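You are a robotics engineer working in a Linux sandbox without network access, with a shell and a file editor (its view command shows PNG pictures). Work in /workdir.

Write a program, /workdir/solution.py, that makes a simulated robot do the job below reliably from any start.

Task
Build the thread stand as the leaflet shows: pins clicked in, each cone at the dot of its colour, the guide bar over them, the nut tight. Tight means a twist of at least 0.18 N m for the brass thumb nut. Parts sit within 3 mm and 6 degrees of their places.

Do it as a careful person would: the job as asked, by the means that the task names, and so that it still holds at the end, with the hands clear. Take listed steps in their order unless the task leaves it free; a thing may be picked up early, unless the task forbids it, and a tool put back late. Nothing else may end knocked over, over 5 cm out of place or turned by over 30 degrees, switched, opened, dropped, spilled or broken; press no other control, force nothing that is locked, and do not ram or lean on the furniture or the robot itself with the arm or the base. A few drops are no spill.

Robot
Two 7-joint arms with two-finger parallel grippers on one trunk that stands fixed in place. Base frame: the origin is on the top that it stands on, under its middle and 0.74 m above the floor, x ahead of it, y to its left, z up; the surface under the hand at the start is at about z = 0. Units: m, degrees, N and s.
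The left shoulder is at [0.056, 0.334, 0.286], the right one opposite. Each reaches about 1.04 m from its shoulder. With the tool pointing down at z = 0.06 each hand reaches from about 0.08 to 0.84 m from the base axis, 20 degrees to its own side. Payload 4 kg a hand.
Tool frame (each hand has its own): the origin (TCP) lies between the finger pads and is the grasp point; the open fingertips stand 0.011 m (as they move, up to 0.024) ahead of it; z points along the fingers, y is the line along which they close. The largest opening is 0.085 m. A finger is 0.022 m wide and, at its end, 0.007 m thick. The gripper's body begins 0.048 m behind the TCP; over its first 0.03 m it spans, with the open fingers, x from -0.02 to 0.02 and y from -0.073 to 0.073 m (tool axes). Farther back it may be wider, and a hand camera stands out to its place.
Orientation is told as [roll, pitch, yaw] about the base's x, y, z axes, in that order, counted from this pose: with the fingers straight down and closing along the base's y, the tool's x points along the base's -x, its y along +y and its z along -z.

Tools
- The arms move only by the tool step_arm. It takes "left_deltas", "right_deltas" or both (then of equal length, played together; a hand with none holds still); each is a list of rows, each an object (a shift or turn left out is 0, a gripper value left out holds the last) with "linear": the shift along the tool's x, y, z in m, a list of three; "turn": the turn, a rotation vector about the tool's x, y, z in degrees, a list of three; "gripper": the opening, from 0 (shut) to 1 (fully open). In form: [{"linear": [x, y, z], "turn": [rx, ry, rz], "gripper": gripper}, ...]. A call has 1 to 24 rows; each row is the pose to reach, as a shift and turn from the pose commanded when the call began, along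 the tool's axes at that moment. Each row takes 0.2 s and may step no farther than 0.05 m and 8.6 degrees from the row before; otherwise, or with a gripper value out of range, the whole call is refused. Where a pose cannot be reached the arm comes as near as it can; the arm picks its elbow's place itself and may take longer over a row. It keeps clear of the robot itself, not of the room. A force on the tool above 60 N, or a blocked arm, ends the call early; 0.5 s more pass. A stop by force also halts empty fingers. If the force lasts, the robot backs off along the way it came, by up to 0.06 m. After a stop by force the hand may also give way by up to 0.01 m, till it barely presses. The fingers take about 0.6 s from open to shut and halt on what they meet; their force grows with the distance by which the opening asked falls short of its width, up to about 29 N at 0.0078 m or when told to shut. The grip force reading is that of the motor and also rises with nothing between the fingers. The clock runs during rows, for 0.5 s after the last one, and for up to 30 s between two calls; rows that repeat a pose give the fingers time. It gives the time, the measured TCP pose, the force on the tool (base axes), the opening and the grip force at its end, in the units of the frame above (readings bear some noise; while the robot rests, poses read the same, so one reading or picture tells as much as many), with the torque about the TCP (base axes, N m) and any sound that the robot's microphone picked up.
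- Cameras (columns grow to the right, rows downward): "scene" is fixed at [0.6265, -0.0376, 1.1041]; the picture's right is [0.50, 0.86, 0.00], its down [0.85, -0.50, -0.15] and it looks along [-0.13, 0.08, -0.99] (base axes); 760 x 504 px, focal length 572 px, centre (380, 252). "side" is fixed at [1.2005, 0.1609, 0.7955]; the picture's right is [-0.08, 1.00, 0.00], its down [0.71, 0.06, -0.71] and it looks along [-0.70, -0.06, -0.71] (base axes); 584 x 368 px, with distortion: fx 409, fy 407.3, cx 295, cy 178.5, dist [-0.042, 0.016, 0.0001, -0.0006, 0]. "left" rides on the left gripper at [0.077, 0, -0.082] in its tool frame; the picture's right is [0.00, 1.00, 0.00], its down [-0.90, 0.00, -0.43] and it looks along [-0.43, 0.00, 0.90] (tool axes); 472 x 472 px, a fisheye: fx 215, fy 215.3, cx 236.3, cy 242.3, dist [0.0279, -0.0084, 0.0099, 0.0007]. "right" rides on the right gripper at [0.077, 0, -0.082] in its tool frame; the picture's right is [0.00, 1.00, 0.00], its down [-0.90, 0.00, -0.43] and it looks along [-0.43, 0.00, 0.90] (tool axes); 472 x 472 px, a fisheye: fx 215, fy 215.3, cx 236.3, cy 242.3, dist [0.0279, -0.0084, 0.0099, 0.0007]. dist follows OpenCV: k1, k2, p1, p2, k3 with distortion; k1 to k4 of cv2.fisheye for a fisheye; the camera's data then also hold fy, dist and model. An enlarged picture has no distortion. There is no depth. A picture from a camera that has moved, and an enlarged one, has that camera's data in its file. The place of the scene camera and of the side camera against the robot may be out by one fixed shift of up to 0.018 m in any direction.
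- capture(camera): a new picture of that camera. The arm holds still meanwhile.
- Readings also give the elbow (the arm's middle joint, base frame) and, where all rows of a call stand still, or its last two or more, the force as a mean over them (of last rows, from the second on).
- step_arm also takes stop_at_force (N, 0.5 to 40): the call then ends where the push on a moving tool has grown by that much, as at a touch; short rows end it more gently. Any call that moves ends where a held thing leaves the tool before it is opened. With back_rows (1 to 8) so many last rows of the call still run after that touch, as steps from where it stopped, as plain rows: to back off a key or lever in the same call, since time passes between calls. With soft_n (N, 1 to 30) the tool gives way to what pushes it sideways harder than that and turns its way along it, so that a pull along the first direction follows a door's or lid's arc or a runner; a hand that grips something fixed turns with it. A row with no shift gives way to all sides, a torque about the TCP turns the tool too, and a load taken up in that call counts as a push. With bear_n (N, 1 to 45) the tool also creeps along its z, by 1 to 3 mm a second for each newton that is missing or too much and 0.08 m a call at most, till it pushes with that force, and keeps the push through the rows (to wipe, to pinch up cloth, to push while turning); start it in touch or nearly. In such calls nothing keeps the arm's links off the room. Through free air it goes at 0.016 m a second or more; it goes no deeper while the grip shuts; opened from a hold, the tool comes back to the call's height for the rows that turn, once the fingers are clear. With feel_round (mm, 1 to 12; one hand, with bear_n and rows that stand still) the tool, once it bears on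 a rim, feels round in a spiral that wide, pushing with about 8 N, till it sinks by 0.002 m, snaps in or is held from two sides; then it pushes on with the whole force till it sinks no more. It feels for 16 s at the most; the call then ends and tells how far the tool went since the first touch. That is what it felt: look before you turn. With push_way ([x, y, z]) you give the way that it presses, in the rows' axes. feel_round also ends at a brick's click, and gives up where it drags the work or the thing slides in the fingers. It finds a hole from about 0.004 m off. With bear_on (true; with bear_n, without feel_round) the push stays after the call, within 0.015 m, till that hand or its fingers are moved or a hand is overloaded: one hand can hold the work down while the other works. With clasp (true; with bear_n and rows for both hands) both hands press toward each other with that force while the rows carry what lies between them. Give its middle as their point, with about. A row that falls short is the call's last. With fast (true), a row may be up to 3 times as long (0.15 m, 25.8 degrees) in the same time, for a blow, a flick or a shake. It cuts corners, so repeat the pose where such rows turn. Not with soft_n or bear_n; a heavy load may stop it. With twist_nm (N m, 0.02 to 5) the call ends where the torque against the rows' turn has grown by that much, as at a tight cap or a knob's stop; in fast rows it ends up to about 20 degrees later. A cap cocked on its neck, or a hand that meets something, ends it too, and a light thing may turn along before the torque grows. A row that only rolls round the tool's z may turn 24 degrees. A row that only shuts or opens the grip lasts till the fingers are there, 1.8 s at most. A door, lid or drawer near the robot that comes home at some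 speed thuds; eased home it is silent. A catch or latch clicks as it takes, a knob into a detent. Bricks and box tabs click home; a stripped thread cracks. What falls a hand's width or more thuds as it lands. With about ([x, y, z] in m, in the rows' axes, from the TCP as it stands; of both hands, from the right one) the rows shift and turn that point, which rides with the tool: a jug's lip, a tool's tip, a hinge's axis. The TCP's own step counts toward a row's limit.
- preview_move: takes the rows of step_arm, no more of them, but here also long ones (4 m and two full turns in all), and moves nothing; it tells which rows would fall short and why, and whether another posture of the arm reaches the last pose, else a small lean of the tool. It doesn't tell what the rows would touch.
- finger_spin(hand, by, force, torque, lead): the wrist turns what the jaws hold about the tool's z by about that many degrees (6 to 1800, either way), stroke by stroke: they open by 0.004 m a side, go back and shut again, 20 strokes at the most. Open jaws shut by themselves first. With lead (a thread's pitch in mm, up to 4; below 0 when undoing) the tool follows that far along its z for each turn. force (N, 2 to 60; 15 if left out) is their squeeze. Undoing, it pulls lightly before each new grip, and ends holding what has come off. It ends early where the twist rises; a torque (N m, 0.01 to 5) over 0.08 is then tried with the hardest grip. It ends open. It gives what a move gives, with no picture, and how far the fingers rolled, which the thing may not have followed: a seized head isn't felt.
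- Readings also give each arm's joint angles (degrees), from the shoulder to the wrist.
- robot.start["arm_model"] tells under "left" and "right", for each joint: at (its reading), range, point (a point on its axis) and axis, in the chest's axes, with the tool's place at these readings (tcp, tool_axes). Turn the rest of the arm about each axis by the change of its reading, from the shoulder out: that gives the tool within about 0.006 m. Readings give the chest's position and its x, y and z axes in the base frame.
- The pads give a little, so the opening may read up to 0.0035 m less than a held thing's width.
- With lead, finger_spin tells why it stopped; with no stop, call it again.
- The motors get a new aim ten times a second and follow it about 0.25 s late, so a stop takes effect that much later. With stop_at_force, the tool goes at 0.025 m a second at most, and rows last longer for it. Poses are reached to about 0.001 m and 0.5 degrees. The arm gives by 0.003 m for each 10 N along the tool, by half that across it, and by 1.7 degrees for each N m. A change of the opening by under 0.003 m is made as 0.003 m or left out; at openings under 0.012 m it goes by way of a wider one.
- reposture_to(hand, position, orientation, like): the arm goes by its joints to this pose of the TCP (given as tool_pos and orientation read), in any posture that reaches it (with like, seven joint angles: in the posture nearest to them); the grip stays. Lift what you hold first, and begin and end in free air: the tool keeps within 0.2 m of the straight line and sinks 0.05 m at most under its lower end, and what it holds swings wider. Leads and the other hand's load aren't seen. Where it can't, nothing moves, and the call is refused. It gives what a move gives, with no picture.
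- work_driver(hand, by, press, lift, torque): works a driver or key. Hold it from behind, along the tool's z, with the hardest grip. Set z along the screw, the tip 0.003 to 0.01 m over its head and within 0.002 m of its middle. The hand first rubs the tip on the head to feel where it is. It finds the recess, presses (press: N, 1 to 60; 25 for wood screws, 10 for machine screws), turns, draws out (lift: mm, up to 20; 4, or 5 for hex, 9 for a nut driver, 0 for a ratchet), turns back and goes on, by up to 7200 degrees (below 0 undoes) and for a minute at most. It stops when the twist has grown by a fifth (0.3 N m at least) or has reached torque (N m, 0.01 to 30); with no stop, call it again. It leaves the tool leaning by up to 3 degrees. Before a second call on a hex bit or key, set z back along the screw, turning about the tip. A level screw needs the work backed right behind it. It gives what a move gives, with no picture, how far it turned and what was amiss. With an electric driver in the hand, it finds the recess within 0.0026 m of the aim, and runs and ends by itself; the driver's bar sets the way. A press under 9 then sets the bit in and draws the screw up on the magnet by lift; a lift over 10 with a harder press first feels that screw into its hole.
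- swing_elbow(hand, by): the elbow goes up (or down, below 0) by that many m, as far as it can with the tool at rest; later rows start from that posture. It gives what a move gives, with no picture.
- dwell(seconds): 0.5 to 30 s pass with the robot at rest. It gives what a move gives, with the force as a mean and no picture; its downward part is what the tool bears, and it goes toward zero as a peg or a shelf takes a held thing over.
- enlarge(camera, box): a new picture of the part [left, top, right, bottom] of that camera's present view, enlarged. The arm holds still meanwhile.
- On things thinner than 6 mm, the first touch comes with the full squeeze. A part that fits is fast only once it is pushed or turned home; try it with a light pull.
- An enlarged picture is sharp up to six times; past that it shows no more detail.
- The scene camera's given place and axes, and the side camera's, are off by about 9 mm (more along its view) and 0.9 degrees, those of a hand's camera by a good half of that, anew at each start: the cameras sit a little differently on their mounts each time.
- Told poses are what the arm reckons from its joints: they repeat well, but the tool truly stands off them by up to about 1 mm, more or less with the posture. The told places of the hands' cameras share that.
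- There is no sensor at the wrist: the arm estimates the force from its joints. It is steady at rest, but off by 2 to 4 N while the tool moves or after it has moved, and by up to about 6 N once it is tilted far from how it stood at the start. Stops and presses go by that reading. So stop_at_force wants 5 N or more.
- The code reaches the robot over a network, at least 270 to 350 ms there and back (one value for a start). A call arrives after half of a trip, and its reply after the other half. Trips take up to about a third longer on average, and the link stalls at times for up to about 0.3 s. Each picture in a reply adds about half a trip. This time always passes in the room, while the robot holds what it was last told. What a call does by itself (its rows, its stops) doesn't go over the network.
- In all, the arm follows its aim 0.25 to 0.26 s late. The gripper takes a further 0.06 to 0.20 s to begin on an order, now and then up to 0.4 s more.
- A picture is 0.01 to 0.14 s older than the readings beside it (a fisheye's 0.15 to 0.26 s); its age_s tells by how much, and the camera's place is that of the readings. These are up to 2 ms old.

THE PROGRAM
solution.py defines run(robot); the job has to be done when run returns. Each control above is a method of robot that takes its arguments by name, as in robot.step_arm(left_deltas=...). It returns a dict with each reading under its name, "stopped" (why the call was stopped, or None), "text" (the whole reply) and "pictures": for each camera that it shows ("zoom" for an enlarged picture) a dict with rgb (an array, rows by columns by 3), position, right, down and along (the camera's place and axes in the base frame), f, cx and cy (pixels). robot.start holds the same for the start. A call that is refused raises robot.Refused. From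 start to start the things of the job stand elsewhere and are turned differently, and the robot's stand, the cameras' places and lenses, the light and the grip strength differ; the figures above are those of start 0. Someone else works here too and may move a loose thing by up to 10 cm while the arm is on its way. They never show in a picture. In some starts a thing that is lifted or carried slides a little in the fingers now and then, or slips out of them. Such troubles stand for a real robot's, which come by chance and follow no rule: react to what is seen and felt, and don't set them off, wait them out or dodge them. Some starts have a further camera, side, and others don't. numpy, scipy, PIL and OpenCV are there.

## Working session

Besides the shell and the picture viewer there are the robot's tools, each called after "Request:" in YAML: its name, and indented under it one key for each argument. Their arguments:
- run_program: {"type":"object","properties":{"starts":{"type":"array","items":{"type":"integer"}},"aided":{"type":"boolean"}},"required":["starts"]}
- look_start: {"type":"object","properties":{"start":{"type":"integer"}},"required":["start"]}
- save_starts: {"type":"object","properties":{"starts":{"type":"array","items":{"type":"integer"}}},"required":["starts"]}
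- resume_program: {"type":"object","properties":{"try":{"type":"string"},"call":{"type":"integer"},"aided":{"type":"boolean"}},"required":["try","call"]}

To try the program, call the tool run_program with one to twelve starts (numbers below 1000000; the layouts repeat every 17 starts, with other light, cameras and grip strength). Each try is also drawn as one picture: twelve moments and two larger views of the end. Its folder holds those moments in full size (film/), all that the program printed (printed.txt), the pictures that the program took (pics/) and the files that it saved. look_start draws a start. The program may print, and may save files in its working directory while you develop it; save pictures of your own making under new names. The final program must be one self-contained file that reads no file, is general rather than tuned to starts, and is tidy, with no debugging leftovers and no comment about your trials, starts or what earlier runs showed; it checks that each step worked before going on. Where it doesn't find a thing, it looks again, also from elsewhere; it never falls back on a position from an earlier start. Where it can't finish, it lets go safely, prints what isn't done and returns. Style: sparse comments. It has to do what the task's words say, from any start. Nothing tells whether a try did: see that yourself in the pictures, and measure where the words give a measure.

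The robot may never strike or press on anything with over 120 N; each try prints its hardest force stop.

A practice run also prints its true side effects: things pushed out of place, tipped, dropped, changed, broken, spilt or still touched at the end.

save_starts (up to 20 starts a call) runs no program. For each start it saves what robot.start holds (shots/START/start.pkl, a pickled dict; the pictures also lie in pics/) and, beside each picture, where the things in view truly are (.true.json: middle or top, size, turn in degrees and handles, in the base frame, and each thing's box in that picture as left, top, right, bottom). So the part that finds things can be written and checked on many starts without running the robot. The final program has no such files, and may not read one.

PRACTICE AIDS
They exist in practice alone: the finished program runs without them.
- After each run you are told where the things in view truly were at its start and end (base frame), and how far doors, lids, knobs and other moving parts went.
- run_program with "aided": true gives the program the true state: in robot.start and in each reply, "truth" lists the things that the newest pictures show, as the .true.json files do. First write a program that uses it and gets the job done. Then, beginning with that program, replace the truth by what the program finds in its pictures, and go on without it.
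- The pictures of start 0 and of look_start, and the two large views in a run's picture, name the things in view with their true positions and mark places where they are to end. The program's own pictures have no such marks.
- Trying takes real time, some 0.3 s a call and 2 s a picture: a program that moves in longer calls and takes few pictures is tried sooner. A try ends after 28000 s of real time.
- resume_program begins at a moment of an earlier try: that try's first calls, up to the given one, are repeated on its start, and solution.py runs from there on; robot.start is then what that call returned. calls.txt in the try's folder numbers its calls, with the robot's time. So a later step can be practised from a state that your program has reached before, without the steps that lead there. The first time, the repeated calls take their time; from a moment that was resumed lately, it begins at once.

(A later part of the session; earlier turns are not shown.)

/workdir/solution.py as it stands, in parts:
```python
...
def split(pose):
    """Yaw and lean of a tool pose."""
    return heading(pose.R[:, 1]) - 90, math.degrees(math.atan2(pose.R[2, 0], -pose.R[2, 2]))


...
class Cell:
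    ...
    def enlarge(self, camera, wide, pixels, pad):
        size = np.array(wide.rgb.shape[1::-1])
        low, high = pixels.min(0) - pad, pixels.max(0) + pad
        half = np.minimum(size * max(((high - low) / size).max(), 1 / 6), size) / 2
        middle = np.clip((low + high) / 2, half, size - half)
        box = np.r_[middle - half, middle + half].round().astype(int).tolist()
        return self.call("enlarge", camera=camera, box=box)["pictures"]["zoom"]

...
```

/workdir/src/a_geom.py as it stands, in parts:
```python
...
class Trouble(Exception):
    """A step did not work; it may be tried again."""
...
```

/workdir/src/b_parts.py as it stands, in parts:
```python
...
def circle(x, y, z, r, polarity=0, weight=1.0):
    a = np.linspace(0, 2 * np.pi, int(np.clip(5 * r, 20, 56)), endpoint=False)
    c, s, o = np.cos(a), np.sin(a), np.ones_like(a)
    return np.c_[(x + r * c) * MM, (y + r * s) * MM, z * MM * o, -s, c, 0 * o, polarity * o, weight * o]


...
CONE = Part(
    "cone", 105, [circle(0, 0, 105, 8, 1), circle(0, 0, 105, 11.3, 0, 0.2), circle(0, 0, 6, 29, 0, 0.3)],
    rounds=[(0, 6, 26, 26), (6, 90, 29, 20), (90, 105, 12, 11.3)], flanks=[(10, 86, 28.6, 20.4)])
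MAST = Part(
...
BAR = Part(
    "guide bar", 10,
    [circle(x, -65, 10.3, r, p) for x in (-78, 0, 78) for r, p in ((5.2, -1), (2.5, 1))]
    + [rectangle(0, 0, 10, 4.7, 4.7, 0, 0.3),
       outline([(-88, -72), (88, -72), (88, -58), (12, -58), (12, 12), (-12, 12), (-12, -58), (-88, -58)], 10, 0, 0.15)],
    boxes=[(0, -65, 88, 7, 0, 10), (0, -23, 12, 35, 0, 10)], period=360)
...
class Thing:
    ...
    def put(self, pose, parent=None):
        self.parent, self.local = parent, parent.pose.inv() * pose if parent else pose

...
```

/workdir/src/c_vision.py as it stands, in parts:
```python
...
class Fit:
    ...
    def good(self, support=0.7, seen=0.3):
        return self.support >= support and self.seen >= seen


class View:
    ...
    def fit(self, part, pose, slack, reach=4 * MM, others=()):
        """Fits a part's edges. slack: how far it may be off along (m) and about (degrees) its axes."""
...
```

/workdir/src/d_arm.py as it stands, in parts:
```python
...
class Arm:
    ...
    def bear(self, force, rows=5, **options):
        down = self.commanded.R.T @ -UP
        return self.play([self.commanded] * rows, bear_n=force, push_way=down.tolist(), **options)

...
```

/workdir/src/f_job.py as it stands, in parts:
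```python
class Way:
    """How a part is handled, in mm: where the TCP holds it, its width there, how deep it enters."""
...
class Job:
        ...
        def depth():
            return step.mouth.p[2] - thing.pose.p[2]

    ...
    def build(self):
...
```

```bash
cd /workdir && cat src/e_cell.py
```

```text
KIT = {BASE: 1, BAR: 1, CONE: 4, HOLDER: 3, BLOCK: 1, NUT: 1}
BASE_MARKS = np.array([*HOLES, *DOTS, SOCKET])
SCENE_TILES = ((0.45, 0.12), (0.25, -0.1), (0.68, 0.34), (0.25, 0.25), (0.6, -0.1), (0.55, 0.5), (0.8, 0.1))
SWEEP = ((0.45, 0.15), (0.25, 0.25), (0.45, 0.4), (0.7, 0.5), (0.7, 0.25), (0.55, -0.05), (0.3, -0.2), (0.2, 0.0))


class Cell:
    """The robot and what is known of the table."""

    def __init__(self, robot):
        self.robot, self.reply = robot, robot.start
        self.scene = View(robot.start["pictures"]["scene"])
        self.things, self.ground, self.fence = [], [], None
        self.berth = 0.06
        self.heard = ""
        self.dot_votes = []
        self.arms = [Arm(self, hand) for hand in HANDS]

    def call(self, name, **arguments):
        try:
            reply = getattr(self.robot, name)(**arguments)
        except self.robot.Refused as refusal:
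            raise Trouble(f"{name} was refused: {refusal}") from None
        if "left_tool_pos" in reply:
            self.reply = reply
            self.heard += "".join(line for line in reply["text"].splitlines() if line.startswith("heard"))
        return reply

    def enlarge(self, camera, wide, pixels, pad):
        size = np.array(wide.rgb.shape[1::-1])
        low, high = pixels.min(0) - pad, pixels.max(0) + pad
        half = np.minimum(size * max(((high - low) / size).max(), 1 / 6), size) / 2
        middle = np.clip((low + high) / 2, half, size - half)
        box = np.r_[middle - half, middle + half].round().astype(int).tolist()
        return self.call("enlarge", camera=camera, box=box)["pictures"]["zoom"]

    def all(self, part):
        return [thing for thing in self.things if thing.part is part]

    @property
    def base(self):
        return self.all(BASE)[0]

    def others(self, thing):
        return [other for other in self.things if other is not thing]

    def note_ground(self):
        self.ground += [thing.pose(thing.part.middle)[:2] for thing in self.things]
        self.ground += [mark[:2] for base in self.all(BASE) for mark in base.pose(BASE_MARKS)]
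        self.fence = ConvexHull(self.ground, qhull_options="QJ").equations if len(self.ground) > 3 else None

    def unknown_distance(self, points):
        """Beyond the ground that the kit stands on, something as tall as the leaflet may be in the way."""
        if self.fence is None:
            return points[..., 2] - 0.27
        beyond = (points[..., :2] @ self.fence[:, :2].T + self.fence[:, 2]).max(-1)
        return np.maximum(points[..., 2] - 0.27, 0.87 * (0.06 + 0.55 * points[..., 2] - beyond))

    def lift_hands(self):
        rises = {arm: arm.pose.R.T @ UP * max(0, 0.42 - arm.pose.p[2]) for arm in self.arms}
        self.call("step_arm", **{f"{arm.hand}_deltas": [{"linear": (rise * k / 10).tolist()} for k in range(1, 11)]
                                 for arm, rise in rises.items()})
        for arm in self.arms:
            arm.track()
            arm.park()

    def make_way(self, arm):
        for other in self.arms:
            if other is not arm:
                other.park()

    def scene_view(self, centre, radius):
        scene = self.scene
        picture = self.enlarge("scene", scene, scene.project([centre]), radius / scene.pixel(centre))
        return View(picture, np.r_[(scene.told.inv() * scene.camera).p, 0, 0, 0])

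    def hand_view(self, centre, radius, arms):
        """A look down on a place from well above; None where no arm gets there."""
        options = [(arm, arm.aim(centre, 0.46, arm.bearing(centre) + turn, lean))
                   for arm in arms for turn in range(30, 360, 50) for lean in (22, 0, -12)]
        options = [(min(arm.margin(pose), 25) + 20 * arm.calibrated + split(pose)[1] / 3, arm, pose) for arm, pose in options
                   if arm.margin(pose) > 5 and arm.clearance([pose], FULL_OPEN)[0] > 0.03]
        if not options:
            return None
        _, arm, pose = max(options, key=lambda option: option[0])
        self.make_way(arm)
        arm.travel(pose, None if arm.held else FULL_OPEN)
        return arm.look(centre, radius)

    def views(self, near=None):
        """Looks from ever more places; gives the view and the middle and radius of what it covers."""
        busy = [arm for arm in self.arms if arm.held]
        if near is not None:
            near = np.r_[near[:2], 0.03]
            yield self.scene_view(near, 0.2), near, 0.16
            view = self.hand_view(near, 0.2, busy or self.arms)
            if view:
                yield view, near, 0.18
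        for arm in self.arms:
            if not arm.held:
                arm.park()
        for x, y in SCENE_TILES:
            yield self.scene_view(np.r_[x, y, 0.03], 0.24), np.r_[x, y, 0.03], 0.36
        for x, y in SWEEP:
            view = self.hand_view(np.r_[x, y, 0.03], 0.22, busy or self.arms)
            if view:
                yield view, np.r_[x, y, 0.03], 0.26

    def spot(self, view, part, centre, radius, known, foot=None):
        """Upright parts of a kind in a view, other than the known things."""
        if foot is None:
            foot = REST_TOP if part is BAR else 0.0
        found = []
        for fit in view.find(part, centre, radius, foot, known, 0.01 if part.radius > 0.05 else 3 * MM, most=8):
            apart_from = [thing for thing in known + found if getattr(thing.parent, "part", None) is not part]
            taken = any(thing.distance(fit.pose(part.middle)) < 0.008 for thing in apart_from)
            if fit.good(0.72, 0.35) and not taken and looks_right(view, part, fit.pose):
                found.append(Thing(part, upright([*fit.pose.p[:2], foot], fit.pose.yaw)))
                found[-1].colour = cone_colour(view, fit.pose) if part is CONE else None
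        return found

    def survey(self):
        """Finds the kit."""
        for view, centre, radius in self.views():
            for part, count in KIT.items():
                lacking = count - len(self.all(part))
                found = self.spot(view, part, centre, radius, self.things)[:lacking] if lacking else []
                self.things += found
                if found and part is BLOCK:
                    self.things += [Thing(PIN, Pose(seat), found[0]) for seat in PIN_SEATS]
                    self.things += [Thing(MAST, Pose(MAST_SEAT), found[0])]
                    self.orient(view, found[0])
            self.note_ground()
            if all(len(self.all(part)) == count for part, count in KIT.items()):
                return

    def orient(self, view, block):
        """Tells the two ends of the block apart by what stands in it."""
        def support(pose):
            block.put(pose)
            riders = [thing for thing in self.things if thing.parent is block]
            slack = [2 * MM, 2 * MM, MM, 0.5, 0.5, 0]
            return sum(view.fit(t.part, t.pose, slack, 3 * MM, self.others(t)).support for t in riders)

        block.put(max([block.pose, block.pose * upright([0, 0, 0], 180)], key=support))

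    def seek(self, thing):
        """Finds a thing that is no longer where it was."""
        for view, centre, radius in self.views(thing.pose.p):
            for found in self.spot(view, thing.part, centre, radius, self.others(thing)):
                if found.colour == thing.colour:
                    thing.put(found.pose)
                    if thing.part is BLOCK:
                        self.orient(view, thing)
                    return self.note_ground()
        raise Trouble(f"the {thing} is nowhere to be seen")

    def refind(self, arm, thing):
        """Finds a loose thing close to where it was, from where the hand is."""
        part, was = thing.part, thing.pose
        view = arm.look(thing.points, 0.025)
        yaws = was.yaw + np.arange(-7.5, 8, 2.5) if part.period else None
        for fit in view.find(part, was.p, 0.025, was.p[2], self.others(thing), yaws=yaws, most=3):
            if fit.good(0.65, 0.25) and (part is BASE or looks_right(view, part, fit.pose)):
                thing.put(upright([*fit.pose.p[:2], was.p[2]], fit.pose.yaw if part.period else was.yaw))
                if part is CONE:
                    thing.colour = cone_colour(view, fit.pose)
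                return True
        return False

    def calibrate(self, arm):
        """Finds how the hand's camera truly sits, from views of the base."""
        base, first = self.base, self.base.pose
        centre = base.pose([0, 0.014, PLATE_TOP])
        outward = centre[:2] - arm.kin.shoulder[:2]
        spot = arm.kin.shoulder[:2] + unit(outward) * np.clip(np.linalg.norm(outward), 0.36, 0.58)
        bearing = arm.bearing(spot)
        poses = [tool_pose([*spot, 0.29], bearing + turn) for turn in (180, 290)]
        poses += [tool_pose([*spot, 0.185], bearing + turn) for turn in (300, 180, 60)]
        poses += [tool_pose([*spot, 0.29], bearing + 70)]
        poses += [arm.aim(centre + rot(UP, bearing) @ [along, 0, 0], 0.33, bearing + turn, 22)
                  for along, turn in ((-0.06, 110), (0.07, 150))]
        sights = []
        for pose in poses:
            lifted = [pose.raised(rise) for rise in (0, 0.04, 0.08, 0.14)]
            lifted = [pose for pose in lifted if arm.margin(pose) > 4 and arm.clearance([pose], FULL_OPEN)[0] > 0.03]
            if not lifted:
                continue
            arm.travel(lifted[0], FULL_OPEN)
            view = arm.look(base.pose(BASE_MARKS), 0.02 if sights else 0.045)
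            yaws = base.pose.yaw + np.arange(-5, 6, 2.5)
            fits = view.find(BASE, base.pose.p, 0.045, 0, self.others(base), 8 * MM, yaws, most=2)
            if fits and fits[0].good():
                fit = view.fit(BASE, fits[0].pose, [0.01] * 3 + [2] * 3, 1.5 * MM, self.others(base))
                sights.append((view, view.project(fit.pose(BASE_MARKS))))
                base.put(upright([*fit.pose.p[:2], 0], fit.pose.yaw))
                if view.free(fit.pose(DOTS), base, self.others(base)).all():
                    self.dot_votes.append(tuple(dot_colours(view, fit.pose)))
        if len(sights) < 5:
            self.seek(base)
            raise Trouble("too few views of the base")

        def misses(x):
            marks = upright(x[6:9], math.degrees(x[9]))(BASE_MARKS)
            slips = x[10:].reshape(-1, 6)
            rows = [(lens(view.picture, view.told.nudged(x[:6] + slip).inv()(marks)) - pixels).ravel() / 0.1
                    for (view, pixels), slip in zip(sights, slips)]
            return np.concatenate([*rows, (slips / ([0.2 * MM] * 3 + [0.0005] * 3)).ravel(), x[:6] / 0.01, [x[8] / MM]])

        guess = np.r_[arm.correction, base.pose.p, math.radians(base.pose.yaw), np.zeros(6 * len(sights))]
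        x = least_squares(misses, guess, x_scale=1e-3).x
        if abs(x[10:].reshape(-1, 6)[:, :3]).max() > 1.2 * MM:
            raise Trouble("the views of the base disagree")
        base.put(upright(x[6:9], math.degrees(x[9])))
        if not any(other.calibrated for other in self.arms):
            shift = np.r_[(base.pose.p - first.p)[:2], 0]
            self.scene.camera = self.scene.camera.moved(shift)
            for thing in self.others(base):
                if thing.parent is None:
                    thing.put(thing.pose.moved(shift))
        arm.correction, arm.calibrated, self.berth = x[:6], True, 0.035
```

```bash
cd /workdir && cat src/f_job.py; cat dev/debug.py dev/mk.sh
```

```text
class Way:
    """How a part is handled, in mm: where the TCP holds it, its width there, how deep it enters."""

    def __init__(self, grip, width, entry, spins=range(0, 360, 20), leans=(0, -12, 12, -25, 25, -35, 35)):
        self.grip, self.width, self.entry = np.array(grip) * MM, width * MM, entry * MM
        self.spins, self.leans = spins, leans
        self.opening = self.width + 22 * MM


WAYS = {
    PIN: Way((0, 0, 78), 10, 14),
    HOLDER: Way((0, 0, 38), 36, 76),
    CONE: Way((0, 0, 88), 44, 70.5),
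    MAST: Way((0, 0, 218), 14, 28, range(0, 360, 90)),
    BAR: Way((0, -30, 22), 24, 20, (90, 270)),
    NUT: Way((0, 0, 26), 28, 10, leans=(0,)),
}
HOVER = 0.08
PECKS = np.array([(0, 0), (0, 0), (1, 0), (-1, 0), (0, 1), (0, -1), (1.8, 0), (-1.8, 0)]) * MM
TIGHT = 0.27


class Step:
    """A part and its seat on a host; the offset is in the host's frame."""

    def __init__(self, thing, host, offset, base):
        self.thing, self.host, self.offset, self.base = thing, host, np.array(offset), base
        self.way = WAYS[thing.part]

    @property
    def seat(self):
        return upright(self.host.pose(self.offset), self.base.pose.yaw)

    @property
    def mouth(self):
        return upright(self.host.pose(self.offset + UP * self.way.entry), self.base.pose.yaw)

    def spins(self):
        return range(0, 360, self.thing.part.period or 20)


class Job:
    def __init__(self, robot):
        self.cell = Cell(robot)
        self.arm = self.cell.arms[0]
        self.shunned = []
        self.done = []

    def merit(self, arm, poses, opening, rise, skip=()):
        """How good tool poses are for joint room and clearance; below 0 where they won't do."""
        margin = np.array([min(arm.margin(pose), arm.margin(pose.raised(rise))) for pose in poses])
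        gap = arm.clearance(poses, opening, skip, load=False)
        shunned = np.array([sum(who is arm and pose.gap(bad)[0] < 0.05 and pose.gap(bad)[1] < 30
                                for who, bad in self.shunned) for pose in poses])
        merit = 100 + np.minimum(margin, 35) + np.minimum(gap, 0.02) * 1000 - 25 * shunned
        return np.where((margin > 3) & (gap > 0.5 * MM), merit, -999)

    def plan(self, step):
        """The arm and its pose on the part that suit both the taking and the setting."""
        thing, way, options = step.thing, step.way, []
        for arm, lean in itertools.product(self.cell.arms, way.leans):
            holds = [tool_pose(way.grip, spin, lean) for spin in way.spins]
            take = self.merit(arm, [thing.pose * hold for hold in holds], way.opening, HOVER, [thing])
            put = self.merit(arm, [step.seat * hold for hold in holds], way.opening, way.entry + 0.03, [thing])
            merit = take + (put if thing.part is BAR else put.max()) - 1.2 * abs(lean) + 25 * arm.calibrated
            options.append((merit.max() + 10 * (arm is self.arm), arm, holds[merit.argmax()]))
        merit, arm, hold = max(options, key=lambda option: option[0])
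        if merit < 0:
            raise Trouble(f"the {thing} is out of reach")
        return arm, hold

    def ready(self, arm):
        self.cell.make_way(arm)
        self.arm = arm
        if not arm.calibrated:
            self.cell.calibrate(arm)

    def sight(self, thing):
        """Finds the thing from above it; False if it is gone."""
        arm, cell = self.arm, self.cell
        if not cell.refind(arm, thing.parent or thing):
            return False
        if thing.parent:
            fit = arm.look(thing.points).fit(thing.part, thing.pose, [2 * MM, 2 * MM, 0.5 * MM, 1, 1, 1], 3 * MM,
                                             cell.others(thing))
            if not fit.good(0.6, 0.2):
                return False
            thing.put(fit.pose, thing.parent)
        return True

    def fetch(self, step):
        thing, way, colour = step.thing, step.way, step.thing.colour
        for _ in range(5):
            arm, hold = self.plan(step)
            self.ready(arm)
            expected = thing.pose
            arm.travel((expected * hold).raised(HOVER), way.opening)
            if not self.sight(thing):
                self.cell.seek(thing.parent or thing)
            elif apart(thing.part, expected, thing.pose) < 0.015:
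                break
        else:
            raise Trouble(f"the {thing} could not be made out")
        if thing.colour != colour:
            raise Trouble(f"this is no {colour} cone")
        grasp = thing.pose * hold
        arm.reach(grasp.raised(HOVER - 0.015))
        if not arm.slide(grasp, 5 * MM, stop_at_force=10):
            raise Trouble(f"the hand met something on its way down to the {thing}")
        fit = arm.look(thing.points).fit(thing.part, thing.pose, [MM, MM, 0.4 * MM, 0.5, 0.5, 1], 2 * MM, self.cell.others(thing))
        if not fit.good(0.45, 0.1):
            raise Trouble(f"the {thing} is not between the fingers")
        arm.grip(0)
        if not -0.006 < arm.opening - way.width < 0.004:
            raise Trouble(f"the fingers did not close on the {thing}")
        thing.put(fit.pose, arm)
        thing.local.p[1] -= thing.local(way.grip * [1, 1, 0.5])[1]
        arm.held = thing
        self.lift()

    def lift(self):
        """Draws the held part straight up until it is clear."""
        arm = self.arm
        poses = [arm.commanded.raised(rise) for rise in np.arange(0.03, 0.125, 0.01)]
        clear = [pose for pose in poses if min(t.distance(pose(arm.held.local(arm.held.part.balls[:, :3]))).min()
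                                               for t in self.cell.others(arm.held)) > 0.008]
        if not arm.slide((clear or poses)[0], 0.01):
            raise Trouble(f"the {arm.held} was not lifted")

    def gauge(self):
        """Measures how the part lies in the hand."""
        arm, thing = self.arm, self.arm.held
        view = arm.look(thing.points, 0.015)
        slack = [MM, MM, MM, 1.5, 1.5, 1 if thing.part.period else 0]
        stay = view.fit(thing.part, view.tool * thing.local, slack, 2 * MM)
        pads = Pose([0, 0, 0.015])
        slides = [Pose(np.array([x, 0, z]) * MM, rot((0, 1, 0), turn)) for turn in sorted(np.arange(-15, 16, 1.5), key=abs)
                  for x in sorted(range(-6, 7), key=abs) for z in sorted(range(-12, 17), key=abs)]
        before, after = view.tool * pads, pads.inv() * thing.local
        slid = view.best_of(thing.part, [before * slide * after for slide in slides], slack)
        fit = slid if slid.support > stay.support + 0.08 else stay
        if not fit.good(0.5, 0.2):
            raise Trouble(f"the {thing} can't be made out in the hand")
        thing.local = view.tool.inv() * fit.pose

    def vantage(self, step):
        """A pose beside the seat from which the camera sees it, and the spin of the part for it."""
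        arm, thing, cell = self.arm, step.thing, self.cell
        goals = [step.mouth * upright([0, 0, 0], spin) * thing.local.inv() for spin in step.spins()]
        drop = step.seat.p - step.mouth.p
        merits = self.merit(arm, [goal.moved(drop) for goal in goals], step.way.opening, step.way.entry + 0.03)
        if merits.max() < 0:
            raise Trouble(f"the seat of the {thing} is out of reach")
        marks = np.vstack([cell.base.pose(BASE.edges[::5, :3]), step.mouth(circle(0, 0, 1, 6)[::3, :3])])
        weights = np.r_[BASE.edges[::5, 7] / BASE.edges[::5, 7].sum(), np.full(10, 0.1)]
        options = []
        for i in np.argsort(-merits)[:8]:
            back, side = rot(UP, split(goals[i])[0])[:, :2].T
            size = min(thing.part.radius, 0.03) + 0.008
            for shift in (back * size, side * (size + 0.01), -side * (size + 0.01), -back * 0.08):
                pose = goals[i].moved(shift).raised(0.025)
                if merits[i] > 0 and arm.margin(pose) > 3 and arm.clearance([pose])[0] > 0.008:
                    blocking = cell.others(thing) + [Thing(thing.part, pose * thing.local)]
                    seen = arm.preview(pose).free(marks, cell.base, [t for t in blocking if t is not cell.base]) @ weights
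                    options.append((merits[i] + 25 * seen - 100 * np.linalg.norm(shift), pose, step.spins()[i]))
        if not options:
            raise Trouble(f"there is no room over the seat of the {thing}")
        return max(options, key=lambda option: option[0])[1:]

    def survey_seat(self, step):
        """Measures the base, and the pin or mast that takes the part; False if the base is gone."""
        arm, cell, base, host = self.arm, self.cell, self.cell.base, step.host

        def fit_base():
            view = arm.look(base.pose(BASE_MARKS), 0.03)
            return view.fit(BASE, base.pose, [3 * MM, 3 * MM, 0.7 * MM, 0, 0, 1], 3 * MM, cell.others(base))

        fit = fit_base()
        if not fit.good(0.7, 0.1):
            fit = fit_base() if cell.refind(arm, base) else fit
        if not fit.good(0.6, 0.1):
            return False
        base.put(fit.pose)
        if host is not base:
            part = STUD if step.thing.part is NUT else host.part
            view = arm.look(step.mouth([[0, 0, 0], [0, 0, -0.02]]), 0.015)
            foot = host.pose
            leans = [foot * Pose([0, 0, 0], rot((1, 0, 0), a) @ rot((0, 1, 0), b))
                     for a in sorted(np.arange(-1.2, 1.3, 0.15), key=abs) for b in sorted(np.arange(-1.2, 1.3, 0.15), key=abs)]
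            fit = view.best_of(part, leans, [0.1 * MM, 0.1 * MM, 0.2 * MM, 0.5, 0.5, 0], cell.others(host), most=3)
            if fit.good(0.55, 0.15):
                host.put(fit.pose, base)
        return True

    def bring(self, step):
        """Carries the part to just over its seat; gives the tool's pose with the part at the mouth."""
        arm, thing = self.arm, step.thing
        for _ in range(4):
            pose, spin = self.vantage(step)
            expected = step.mouth.p
            arm.travel(pose)
            if not self.survey_seat(step):
                self.cell.seek(self.cell.base)
            elif np.linalg.norm(step.mouth.p - expected) < 0.01:
                break
        else:
            raise Trouble("the base could not be made out")
        self.gauge()
        yaw = step.mouth.yaw + spin if thing.part.period else thing.pose.yaw
        goal = upright(step.mouth.p, yaw) * thing.local.inv()
        arm.reach(goal.raised(0.018))
        arm.reach(goal.raised(0.008))
        return goal

    def enter(self, step, goal):
        """Lowers the part until it is in its seat, trying round about where it meets the rim."""
        arm, thing = self.arm, step.thing

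        def depth():
            return step.mouth.p[2] - thing.pose.p[2]

        for peck in PECKS:
            pose = goal.moved(rot(UP, split(goal)[0]) @ [*peck, 0])
            arm.reach(pose.raised(3 * MM), 4 * MM)
            arm.slide(pose.raised(-4.5 * MM), 1.3 * MM, stop_at_force=9)
            if depth() > 2.3 * MM:
                break
            arm.slide(arm.commanded.raised(3 * MM))
        else:
            arm.reach(goal.raised(MM))
            arm.bear(8, 3, feel_round=4)
            if depth() < 2.3 * MM:
                raise Trouble(f"the {thing} did not go in")
        if thing.part is NUT:
            return
        short = 5.5 * MM if thing.part is PIN else 2 * MM
        for _ in range(3):
            home = arm.commanded.moved(step.seat.p - step.mouth.p + UP * (depth() - 1.5 * MM))
            arm.slide(home, 4 * MM, stop_at_force=10)
            if depth() > step.way.entry - short:
                return
        raise Trouble(f"the {thing} jammed")

    def release(self, step):
        arm, thing = self.arm, step.thing
        arm.grip(step.way.opening)
        arm.held = None
        yaw = thing.pose.yaw
        if thing.part.period:
            yaw = step.seat.yaw + wrap(yaw - step.seat.yaw, thing.part.period)
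        thing.put(upright(step.seat.p, yaw), self.cell.base)

    def withdraw(self):
        arm = self.arm
        rises = [rise for rise in (HOVER, 0.06, 0.045) if arm.margin(arm.pose.raised(rise)) > 2]
        arm.reach(arm.pose.raised((rises or [0.03])[0]))

    def click(self, step):
        """Presses a pin on its top with the shut fingers until it clicks."""
        arm, top = self.arm, step.thing.pose([0, 0, PIN.top])
        poses = [tool_pose(top, spin, lean) * Pose([0, 0, -fingertip(0)]) for lean in (0, -12, 12, -25, 25) for spin in range(0, 360, 20)]
        merits = self.merit(arm, poses, 0, 0.03, [step.thing]) - [2 * abs(split(p)[1]) + p.gap(arm.pose)[1] / 20 for p in poses]
        pose = poses[merits.argmax()]
        arm.travel(pose.raised(0.025), 0)
        arm.slide(pose.raised(-MM), 2 * MM, stop_at_force=8)
        for force in (28, 38, 45, 45):
            if "snap" not in self.cell.heard:
                arm.bear(force)
        arm.reach(pose.raised(0.03))
        arm.grip(step.way.opening)
        arm.reach(pose.raised(0.05))

    def tighten(self, step):
        """Runs the nut down and turns it until the wrist holds the twist."""
        arm, nut = self.arm, step.thing
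        for _ in range(8):
            reply = arm.act("finger_spin", by=1800, lead=1.0, torque=0.25)
            arm.held = None
            if reply["stopped"]:
                break
        arm.grip(step.way.opening)
        for _ in range(14):
            bearing = arm.bearing(step.seat.p)
            yaw = bearing + np.clip((split(arm.pose)[0] - bearing) % 360, 60, 320)
            arm.reach(tool_pose(step.seat(step.way.grip), yaw))
            arm.grip(0)
            arm.play([arm.commanded * upright([0, 0, 0], turn) for turn in (1, 2, 3, 4, 5, 6, 6)])
            loaded = arm.reading("ft_torque")[2]
            arm.grip(step.way.opening)
            if loaded - arm.reading("ft_torque")[2] > TIGHT:
                return
        raise Trouble("the nut does not get tight")

    def inspect(self, step):
        """Checks by a picture that the part is in its seat."""
        thing = step.thing
        play = 3 if thing.part is BAR else 0.5
        slack = [1.5 * MM, 1.5 * MM, 2 * MM, play, play, play] if thing.part in (BAR, NUT) else [0.3 * MM, 0.3 * MM, 3 * MM, play, play, play]
        view = self.arm.look(thing.points, 0.02)
        fit = view.fit(thing.part, thing.pose, slack, 5 * MM, self.cell.others(thing))
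        if not fit.good(0.55, 0.2) or abs(fit.pose.p[2] - step.seat.p[2]) > 2.5 * MM:
            raise Trouble(f"the {thing} is not in its seat")
        if thing.part in (MAST, BAR, NUT):
            thing.put(fit.pose, self.cell.base)

    def mount(self, step):
        thing = step.thing
        self.fetch(step)
        self.cell.heard = ""
        self.enter(step, self.bring(step))
        if thing.part is PIN and "snap" not in self.cell.heard:
            self.arm.bear(18)
        if thing.part is NUT:
            self.tighten(step)
        self.release(step)
        self.withdraw()
        if thing.part is PIN and "snap" not in self.cell.heard:
            self.click(step)
        self.inspect(step)

    def build(self):
        cell = self.cell
        cell.lift_hands()
        cell.survey()
        self.ready(self.arm)
        base, pins, mast = cell.base, cell.all(PIN), cell.all(MAST)[0]
        cones = {cone.colour: cone for cone in cell.all(CONE)}
        dots = max(cell.dot_votes, key=cell.dot_votes.count)
        steps = [Step(pin, base, hole - UP * WAYS[PIN].entry, base) for pin, hole in zip(pins, HOLES)]
        steps += [Step(holder, pin, UP * WAYS[PIN].entry, base) for holder, pin in zip(cell.all(HOLDER), pins)]
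        steps += [Step(cones[dot], base, hole + UP * 5.5 * MM, base) for dot, hole in zip(dots, HOLES)]
        steps += [Step(mast, base, SOCKET - UP * WAYS[MAST].entry, base), Step(cell.all(BAR)[0], mast, UP * SHOULDER, base),
                  Step(cell.all(NUT)[0], mast, UP * (SHOULDER + BAR.top), base)]
        for step in steps:
            self.mount(step)
        for arm in cell.arms:
            arm.park()


def run(robot):
    Job(robot).build()


# ---- development only ----
import json, time, traceback, sys, functools
np.set_printoptions(precision=2, suppress=True, linewidth=200)
LOG = open('log.txt', 'w', buffering=1)
CALLS = [0]; CELL = [None]; DEPTH = [0]
def note(*what):
    print(CALLS[0], f"{CELL[0].reply['time_s']:.0f}s" if CELL[0] else '', *[round(float(w), 3) if isinstance(w, float) else w for w in what], file=LOG)
_call = Cell.call
TRUTH = {}
def call(self, name, **k):
    CALLS[0] += 1; CELL[0] = self
    r = _call(self, name, **k)
    if 'left_tool_pos' in r:
        h = k.get('hand') or ('left' if 'left_deltas' in k else 'right')
        ex = [l.replace('the force on the tool changed by as much as was asked', 'FORCE')[:130].split('; the commanded')[0] for l in r['text'].split('\n') if not l.startswith(('time_s', 'left_', 'right_', 'chest', 'truth')) and 'joints allow' not in l]
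        print('  c', CALLS[0], name[:9], h[0], len(k.get(h + '_deltas', [])), {a: b for a, b in k.items() if 'deltas' not in a and a not in ('hand', 'like', 'position', 'orientation', 'push_way')} or '',
              r[h + '_tool_pos'], r[h + '_orientation'], 'F', r[h + '_contact_force'], 'Tz', r[h + '_ft_torque'][2], 'o', r[h + '_opening'], round(r[h + '_finger_force']),
              'q', *[round(q) for q in r[h + '_joint angles']], ex or '', file=LOG)
    return r
Cell.call = call
def show(view, things, name, others=()):
    im = np.ascontiguousarray(view.picture['rgb'][..., ::-1]).copy()
    for part, pose in things:
        e = part.edges_from(pose.inv()(view.camera.p)); P = pose(e[:, :3]); fr = view.free(P, Thing(part, pose), others)
        for u in view.project(P[fr]): cv2.circle(im, (int((u[0] - .5) * 16), int((u[1] - .5) * 16)), 9, (0, 255, 0), -1, cv2.LINE_AA, 4)
    cv2.imwrite(f'v{CALLS[0]:03d}_{name}.jpg', im)
def _vision(name):
    f = getattr(View, name)
    def g(self, part, first, *a, **k):
        DEPTH[0] += 1
        try: r = f(self, part, first, *a, **k)
        finally: DEPTH[0] -= 1
        if not DEPTH[0]:
            who = sys._getframe(1).f_code.co_name
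            if who == '<genexpr>': who = 'gen'
            fits = r if isinstance(r, list) else [r]
            was = first[0] if isinstance(first, list) else first
            for x in fits[:1 if who != 'spot' else 4]:
                d = (x.pose.p - was.p) / MM if isinstance(was, Pose) else x.pose.p / MM if who == 'spot' else (x.pose.p - np.array(was)) / MM
                note('   ', who, name, part.name, d, turn_of(x.pose.R @ was.R.T) if isinstance(was, Pose) else round(x.pose.yaw, 1), 'sup', round(x.support, 2), 'seen', round(x.seen, 2))
            if not fits: note('   ', who, name, part.name, 'nothing')
            if who != 'gen': show(self, [(part, x.pose) for x in fits[:1]], who + '_' + name[:3] + '_' + part.name[:4])
        return r
    setattr(View, name, g)
for _n in ('fit', 'find', 'best_of'): _vision(_n)
def _step(cls, name):
    f = getattr(cls, name)
    def g(self, *a, **k):
        what = [str(x.thing) if isinstance(x, Step) else str(x) if isinstance(x, Thing) else x.hand if isinstance(x, Arm) else '' for x in a]
        if name in ('mount', 'seek', 'click', 'recover', 'calibrate'): note('==' if name == 'mount' else '->', name, *what)
        try: r = f(self, *a, **k)
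        except Trouble as t:
            if not getattr(t, 'told', 0): note('!! TROUBLE in', name, t); t.told = 1
            raise
        if name == 'plan': note('  plan', r[0].hand, np.round(split(a[0].thing.pose * r[1])), a[0].thing.pose.p / MM)
        if name == 'enter': note('  entered', (a[0].thing.pose.p - a[0].seat.p) / MM, round(a[0].thing.pose.tilt, 1), 'F', self.arm.reading('contact_force'))
        if name == 'calibrate': note('  calibrated', a[0].correction[:3] / MM, np.degrees(a[0].correction[3:]), self.base.pose.p / MM, self.base.pose.yaw, set(self.dot_votes))
        if name in ('survey', 'seek'):
            for t in (self.things if name == 'survey' else a[:1]): note('  at', t, t.pose.p / MM, round(t.pose.yaw), 'tilt', round(t.pose.tilt))
        return r
    setattr(cls, name, g)
for _n in ('mount', 'plan', 'fetch', 'bring', 'enter', 'click', 'tighten', 'inspect', 'withdraw', 'recover', 'build'):
    if hasattr(Job, _n): _step(Job, _n)
for _n in ('survey', 'seek', 'calibrate'): _step(Cell, _n)
#!/bin/bash
cd /workdir; cat src/[a-z]_*.py > solution.py; for f in "$@"; do cat dev/$f.py >> solution.py; done; python3 -m py_compile solution.py
```

```bash
cd /workdir && ls runs | tail -8; grep -n 'mount guide bar' runs/013_start2/log.txt; sed -n '/mount guide bar/,$p' runs/013_start2/log.txt | cut -c1-260
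```

```text
007_start23
008_start0
009_start0
010_start0
011_start0
012_start0
013_start1
013_start2
390:264 501s == mount guide bar
264 501s == mount guide bar
264 501s   plan left [-224.    0.] [110.13 -51.83  14.  ]
  c 265 step_arm l 15  [0.1324, -0.0725, 0.115] [-0.1, -0.3, 135.9] F [-0.1, -0.7, 2.8] Tz -0.13 o 0.046 0 q 76 28 -4 109 3 43 -38 
266 506s     refind find guide bar [-2.79  2.48  0.38] 45.5 sup 0.99 seen 1.0
  c 267 step_arm l 1  [0.1294, -0.0703, 0.1007] [-0.1, -0.3, 135.9] F [-0.6, -0.3, 1.7] Tz 0.2 o 0.046 0 q 77 30 -4 111 3 40 -39 
  c 268 step_arm l 13 {'stop_at_force': 10} [0.1285, -0.0699, 0.0351] [0.1, 0.0, 135.4] F [0.3, -0.5, 1.2] Tz -0.01 o 0.046 0 q 78 37 -3 114 4 29 -39 
269 510s     fetch fit guide bar [-0.06  0.03  0.2 ] [-0.16 -0.21  0.  ] sup 0.99 seen 1.0
  c 270 step_arm l 2  [0.1286, -0.07, 0.0356] [0.2, 0.1, 135.4] F [0.3, -0.5, 1.2] Tz -0.01 o 0.024 35 q 78 37 -3 114 4 29 -39 
  c 271 step_arm l 4  [0.1289, -0.0698, 0.0654] [0.1, 0.0, 135.4] F [-0.3, -0.4, -0.6] Tz -0.29 o 0.024 35 q 78 33 -2 113 2 33 -37 
  c 272 step_arm l 24  [0.339, 0.1533, 0.3133] [0.0, -0.1, 144.2] F [-0.9, -0.5, 1.9] Tz 0.02 o 0.024 34 q 46 4 14 102 -1 75 5 
273 520s     fit_base fit base [ 0.25  0.15 -0.16] [-0.   -0.    0.04] sup 0.84 seen 0.54
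274 520s     survey_seat best_of mast [-0.   -0.   -0.02] [-0.04  0.1   0.  ] sup 0.86 seen 0.17
275 520s     gauge fit guide bar [-0.22  0.23  0.15] [ 0.04  0.16 -0.21] sup 0.97 seen 1.0
275 520s     gauge best_of guide bar [-0.22  0.23  0.15] [ 0.04  0.16 -0.21] sup 0.97 seen 1.0
  c 276 step_arm l 3  [0.3123, 0.1141, 0.3058] [-0.1, -0.1, 144.2] F [-0.4, 0.7, 0.8] Tz -0.03 o 0.024 35 q 50 4 10 103 -1 74 -4 
  c 277 step_arm l 1  [0.3115, 0.1149, 0.2959] [0.2, 0.0, 144.7] F [-0.2, -0.2, 0.7] Tz -0.04 o 0.024 35 q 50 4 10 104 -1 71 -4 
  c 278 step_arm l 1  [0.3136, 0.1149, 0.2946] [0.3, 0.1, 144.7] F [-0.5, 0.1, 1.0] Tz -0.18 o 0.024 35 q 50 4 11 104 -1 71 -3 
  c 279 step_arm l 2  [0.3133, 0.114, 0.29] [0.0, -0.1, 144.4] F [-0.2, -0.9, 1.3] Tz -0.12 o 0.024 35 q 50 5 10 105 -1 70 -3 
  c 280 step_arm l 6 {'stop_at_force': 9} [0.3134, 0.1152, 0.2832] [0.1, -0.1, 144.4] F [-0.5, -0.6, 1.5] Tz 0.07 o 0.024 35 q 50 5 10 106 -1 69 -3 
  c 281 step_arm l 5 {'stop_at_force': 10} [0.3127, 0.1145, 0.2742] [0.1, -0.1, 144.4] F [-0.3, 1.9, 1.5] Tz 0.07 o 0.024 35 q 49 6 10 107 -1 68 -3 ['stopped in row 5 (left hand): FORCE']
  c 282 step_arm l 3 {'stop_at_force': 10} [0.313, 0.1147, 0.2739] [0.1, -0.1, 144.4] F [0.0, 1.5, 1.0] Tz 0.04 o 0.024 35 q 49 6 10 107 -1 67 -3 ['stopped in row 3 (left hand): FORCE']
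  c 283 step_arm l 3 {'stop_at_force': 10} [0.3139, 0.1139, 0.2731] [0.1, -0.1, 144.4] F [-0.5, 0.5, 0.5] Tz -0.02 o 0.024 35 q 49 6 10 107 -1 67 -3 ['stopped in row 3 (left hand): FORCE']
283 534s !! TROUBLE in enter the guide bar jammed
```

```bash
cd /workdir && cat dev/off.py dev/mont.py; ls runs/013_start2 | head -30; ls runs/013_start2/film; tail -5 runs/013_start2/printed.txt; ls shots/2 shots/2/pics
```

```text
import sys,json,time,glob
for f in ('a_geom','b_parts','c_vision'): exec(open(f'/workdir/src/{f}.py').read())
sys.path.insert(0,'/workdir/tmp')
def load(f):
    d=json.load(open(f[:-4]+'.json')); d['rgb']=cv2.imread(f)[...,::-1].copy(); return d
def draw(im,v,part,pose,col=(0,255,0),others=(),s=1):
    e=part.edges_from(pose.inv()(v.camera.p)); P=pose(e[:,:3]); fr=v.free(P,Thing(part,pose),others)
    for u in v.project(P[fr]): cv2.circle(im,(int((u[0]*s-.5)*16),int((u[1]*s-.5)*16)),10,col,-1,cv2.LINE_AA,4)
import sys,cv2,numpy as np
# usage: mont.py out cols cell files...
out,cols,cell=sys.argv[1],int(sys.argv[2]),int(sys.argv[3]); fs=sys.argv[4:]
ims=[cv2.imread(f) for f in fs]
hh=max(int(round(cell*i.shape[0]/i.shape[1])) for i in ims)
rows=(len(ims)+cols-1)//cols
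o=np.zeros((rows*hh,cols*cell,3),np.uint8)
for k,(im,f) in enumerate(zip(ims,fs)):
    h=int(round(cell*im.shape[0]/im.shape[1]))
    im=cv2.resize(im,(cell,h),interpolation=cv2.INTER_AREA if cell<im.shape[1] else cv2.INTER_CUBIC)
    lab=f.split('/')[-1][:-4]
    if 'start' in f: lab=f.split('start')[1].split('/')[0]+':'+lab
    cv2.putText(im,lab,(3,12),0,0.42,(0,0,0),3);cv2.putText(im,lab,(3,12),0,0.42,(0,255,255),1)
    o[k//cols*hh:k//cols*hh+h,k%cols*cell:k%cols*cell+cell]=im
cv2.imwrite(out,o)
calls.txt
film
film.png
log.txt
pics
printed.txt
solution.py
v004_spot_fin_base.jpg
v004_spot_fin_cone.jpg
v004_spot_fin_guid.jpg
v004_spot_fin_nut.jpg
v004_spot_fin_pin .jpg
v005_spot_fin_cone.jpg
v005_spot_fin_guid.jpg
v006_spot_fin_cone.jpg
v010_calibrate_fin_base.jpg
v010_calibrate_fit_base.jpg
v012_calibrate_fin_base.jpg
v012_calibrate_fit_base.jpg
v014_calibrate_fin_base.jpg
v014_calibrate_fit_base.jpg
v018_calibrate_fin_base.jpg
v018_calibrate_fit_base.jpg
v022_calibrate_fin_base.jpg
v022_calibrate_fit_base.jpg
v024_calibrate_fin_base.jpg
v024_calibrate_fit_base.jpg
v026_calibrate_fin_base.jpg
v026_calibrate_fit_base.jpg
v028_calibrate_fin_base.jpg
00_0s.png
01_36s.png
02_67s.png
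03_87s.png
04_114s.png
05_154s.png
06_190s.png
07_238s.png
08_300s.png
09_353s.png
10_437s.png
11_534s.png
    try: r = f(self, *a, **k)
             ~^^^^^^^^^^^^^^^
  File "solution.py", line 1228, in enter
    raise Trouble(f"the {thing} jammed")
<run_path>.Trouble: the guide bar jammed
shots/2:
pics
start.pkl

shots/2/pics:
000_left.json
000_left.png
000_left.true.json
000_right.json
000_right.png
000_right.true.json
000_scene.json
000_scene.png
000_scene.true.json
000_side.json
000_side.png
000_side.true.json
```

```bash
cd /workdir && cat > dev/x4.py <<'EOF'

def run(robot):
    import pickle
    class C: pass
    def show(r, tag):
        print(tag, r['left_tool_pos'], r['left_orientation'], r['left_contact_force'], r['left_ft_torque'], r['stopped'], [l for l in r['text'].split('\n') if not l.startswith(('time_s', 'left_', 'right_', 'chest', 'truth'))])
    show(robot.start, 'start')
    w = robot.capture(camera='left')
    r = robot.enlarge(camera='left', box=[176, 130, 296, 250])
    r = robot.enlarge(camera='left', box=[176, 220, 296, 340])
    r = robot.step_arm(left_deltas=[{}]*3, bear_n=12, feel_round=3)
    show(r, 'feel')
    r = robot.enlarge(camera='left', box=[176, 130, 296, 250])
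    r = robot.enlarge(camera='left', box=[176, 220, 296, 340])
EOF
cat dev/x4.py > solution.py
```

```text
(no output)
```

Request:
resume_program:
  try: "013_start2"
  call: 281

```text
start 2: the program ran to its end; ended at 548 s after 6 calls; force stops 0; side effects: stand guide is still touched; picture: runs/014_start2/film.png
truly, at the start (base frame, m): thread stand base middle [0.325, 0.105, 0.024], turned 54.0 degrees; cone holder middle [0.618, 0.068, 0.025], turned 175.0 degrees; red thread cone middle [0.747, 0.415, 0.053], turned -89.0 degrees; cone holder middle [0.841, 0.362, 0.025], turned 17.0 degrees; yellow thread cone middle [0.499, 0.266, 0.053], turned -73.0 degrees; cone holder middle [0.673, 0.221, 0.025], turned 99.0 degrees; blue thread cone middle [0.54, 0.011, 0.053], turned 141.0 degrees; square mast middle [0.418, -0.099, 0.127], turned 33.0 degrees; thread guide bar middle [0.129, -0.071, 0.019], turned 46.0 degrees; spool pin middle [0.295, -0.179, 0.051], turned 33.0 degrees; spool pin middle [0.334, -0.154, 0.051], turned 33.0 degrees; spool pin middle [0.374, -0.128, 0.051], turned 33.0 degrees; brass thumb nut middle [0.488, -0.041, 0.008], turned 140.0 degrees; black thread cone middle [0.612, 0.279, 0.053], turned 45.0 degrees; pin block middle [0.358, -0.139, 0.013], turned 33.0 degrees; thread stand leaflet middle [0.364, 0.5, 0.133], turned 42.0 degrees
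truly, at the end (base frame, m): thread stand base middle [0.325, 0.105, 0.024], turned 54.0 degrees; cone holder middle [0.295, 0.031, 0.045], turned 27.0 degrees; red thread cone middle [0.295, 0.03, 0.078], turned 5.0 degrees; cone holder middle [0.385, 0.157, 0.045], turned -129.0 degrees; yellow thread cone middle [0.342, 0.093, 0.078], turned 81.0 degrees; cone holder middle [0.341, 0.094, 0.045], turned 173.0 degrees; blue thread cone middle [0.387, 0.157, 0.078], turned 175.0 degrees; square mast middle [0.289, 0.131, 0.143], turned 145.0 degrees; thread guide bar middle [0.315, 0.112, 0.248], turned 55.0 degrees; spool pin middle [0.295, 0.03, 0.051], turned -137.0 degrees; spool pin middle [0.341, 0.094, 0.051], turned -159.0 degrees; spool pin middle [0.386, 0.157, 0.051], turned 124.0 degrees; brass thumb nut middle [0.488, -0.041, 0.008], turned 140.0 degrees; pin block middle [0.357, -0.137, 0.013], turned 33.0 degrees; wooden rest middle [0.134, -0.076, 0.007], turned 46.0 degrees; black thread cone middle [0.612, 0.279, 0.053], turned 45.0 degrees
start [0.3131, 0.1143, 0.274] [0.1, -0.1, 144.4] [-0.3, 1.9, 1.5] [-0.09, -0.18, 0.07] stopped in row 5 (left hand): the force on the tool changed by as much as was asked; the commanded pose now lies on the row's line, as far along as the tool got ["left joints allow a turn about the tool's z of: [180.0, -170.0]", "stopped in row 5 (left hand): the force on the tool changed by as much as was asked; the commanded pose now lies on the row's line, as far along as the tool got"]
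feel [0.3147, 0.1123, 0.2641] [0.1, -0.3, 144.6] [-0.6, -0.8, 1.5] [0.09, -0.08, -0.1] stopped in row 3 (left hand): it sank and bears again, or is held from two sides; the commanded pose is now the measured one ["left joints allow a turn about the tool's z of: [180.0, -170.0]", 'the left tool went since the first touch: [0.0011, -0.0017, -0.01]', 'stopped in row 3 (left hand): it sank and bears again, or is held from two sides; the commanded pose is now the measured one']
```

```bash
cd /workdir && ls runs/014_start2/pics | tail -12; python3 dev/mont.py tmp/m.png 3 472 $(ls runs/014_start2/pics/*.png | tail -5)
```

```text
324_left.json
324_left.png
325_zoom.json
325_zoom.png
326_zoom.json
326_zoom.png
329_zoom.json
329_zoom.png
330_zoom.json
330_zoom.png
```

View /workdir/tmp/m.png

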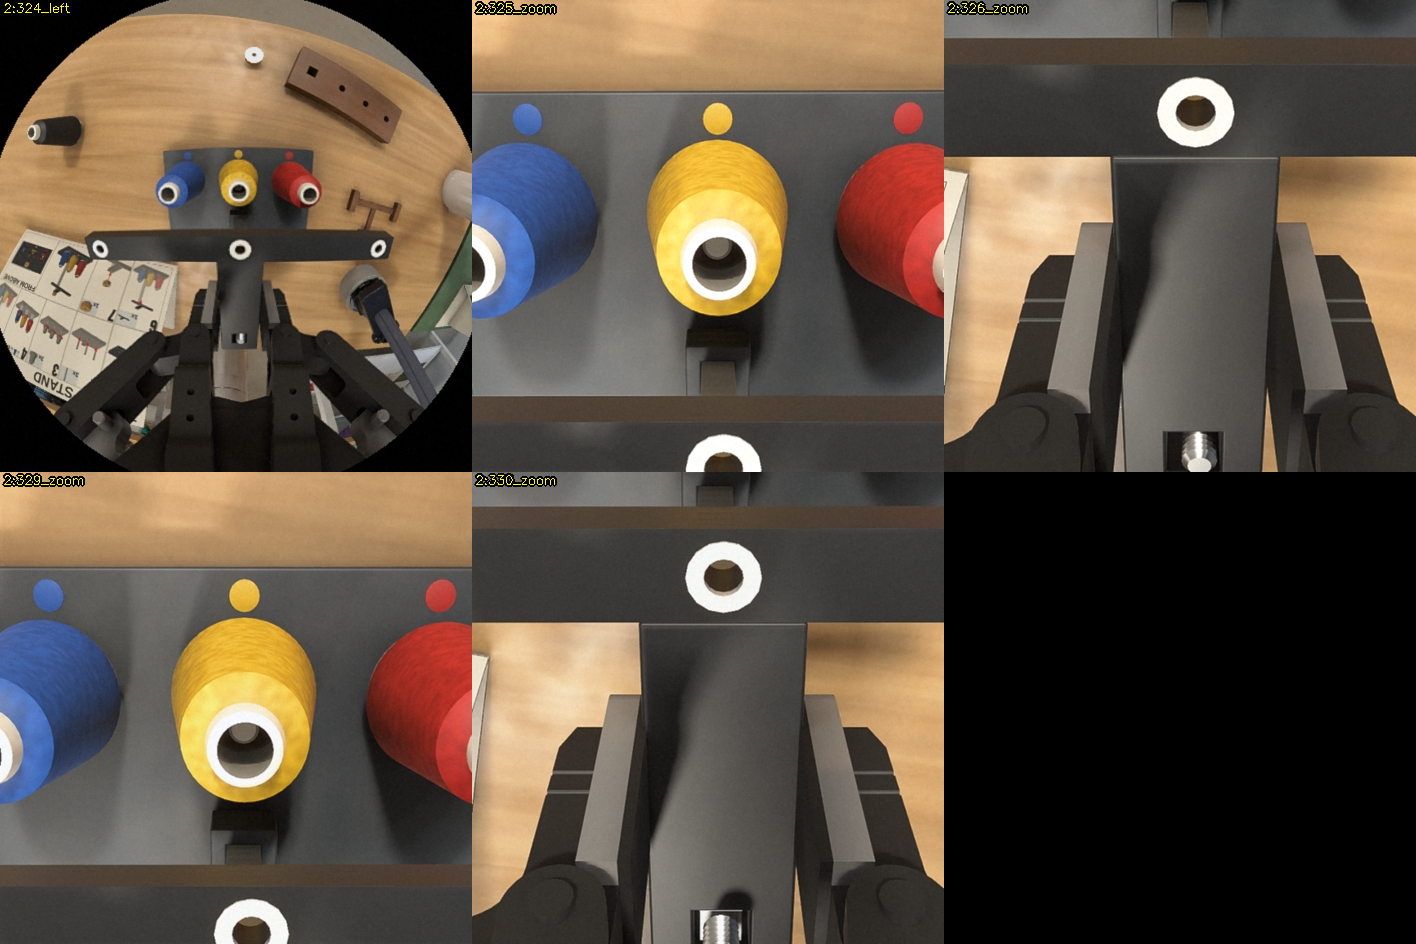

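```bash
cd /workdir && python3 - <<'EOF'
import re
def sub(f, a, b):
    s=open(f).read(); assert s.count(a)==1, (f, a, s.count(a)); open(f,'w').write(s.replace(a,b))
sub('src/b_parts.py', '''    "cone", 105, [circle(0, 0, 105, 8, 1), circle(0, 0, 105, 11.3, 0, 0.2), circle(0, 0, 6, 29, 0, 0.3)],''',
 '''    "cone", 105,
    [circle(0, 0, 105, 8, 1), circle(0, 0, 105, 11.3, 0, 0.2), circle(0, 0, 90, 20, 0, 0.3), circle(0, 0, 6, 28.7, 0, 0.2)],''')
J='src/f_job.py'
sub(J, 'Way((0, -30, 22), 24, 20, (90, 270))', 'Way((0, -8, 22), 24, 20, (90, 270))')
sub(J, '''        if not fit.good(0.45, 0.1):
            raise Trouble(f"the {thing} is not between the fingers")
''', '''        if not fit.good(0.3, 0.1):
            raise Trouble(f"the {thing} is not between the fingers")
''')
sub(J, '''        thing.put(fit.pose, arm)
        thing.local.p[1]''', '''        thing.put(fit.pose if fit.good(0.5, 0.1) else thing.pose, arm)
        thing.local.p[1]''')
sub(J, '''            if depth() > step.way.entry - short:
                return
        raise''', '''            if thing.part is BAR and depth() < step.way.entry - short:
                arm.bear(10, 3, feel_round=3)
            if depth() > step.way.entry - short:
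                return
        raise''')
sub(J, '''def run(robot):
    Job(robot).build()
''', '''def run(robot):
    try:
        Job(robot).build()
    except Trouble as trouble:
        print("Not finished:", trouble)
''')
EOF
dev/mk.sh debug
```

```text
(no output)
```

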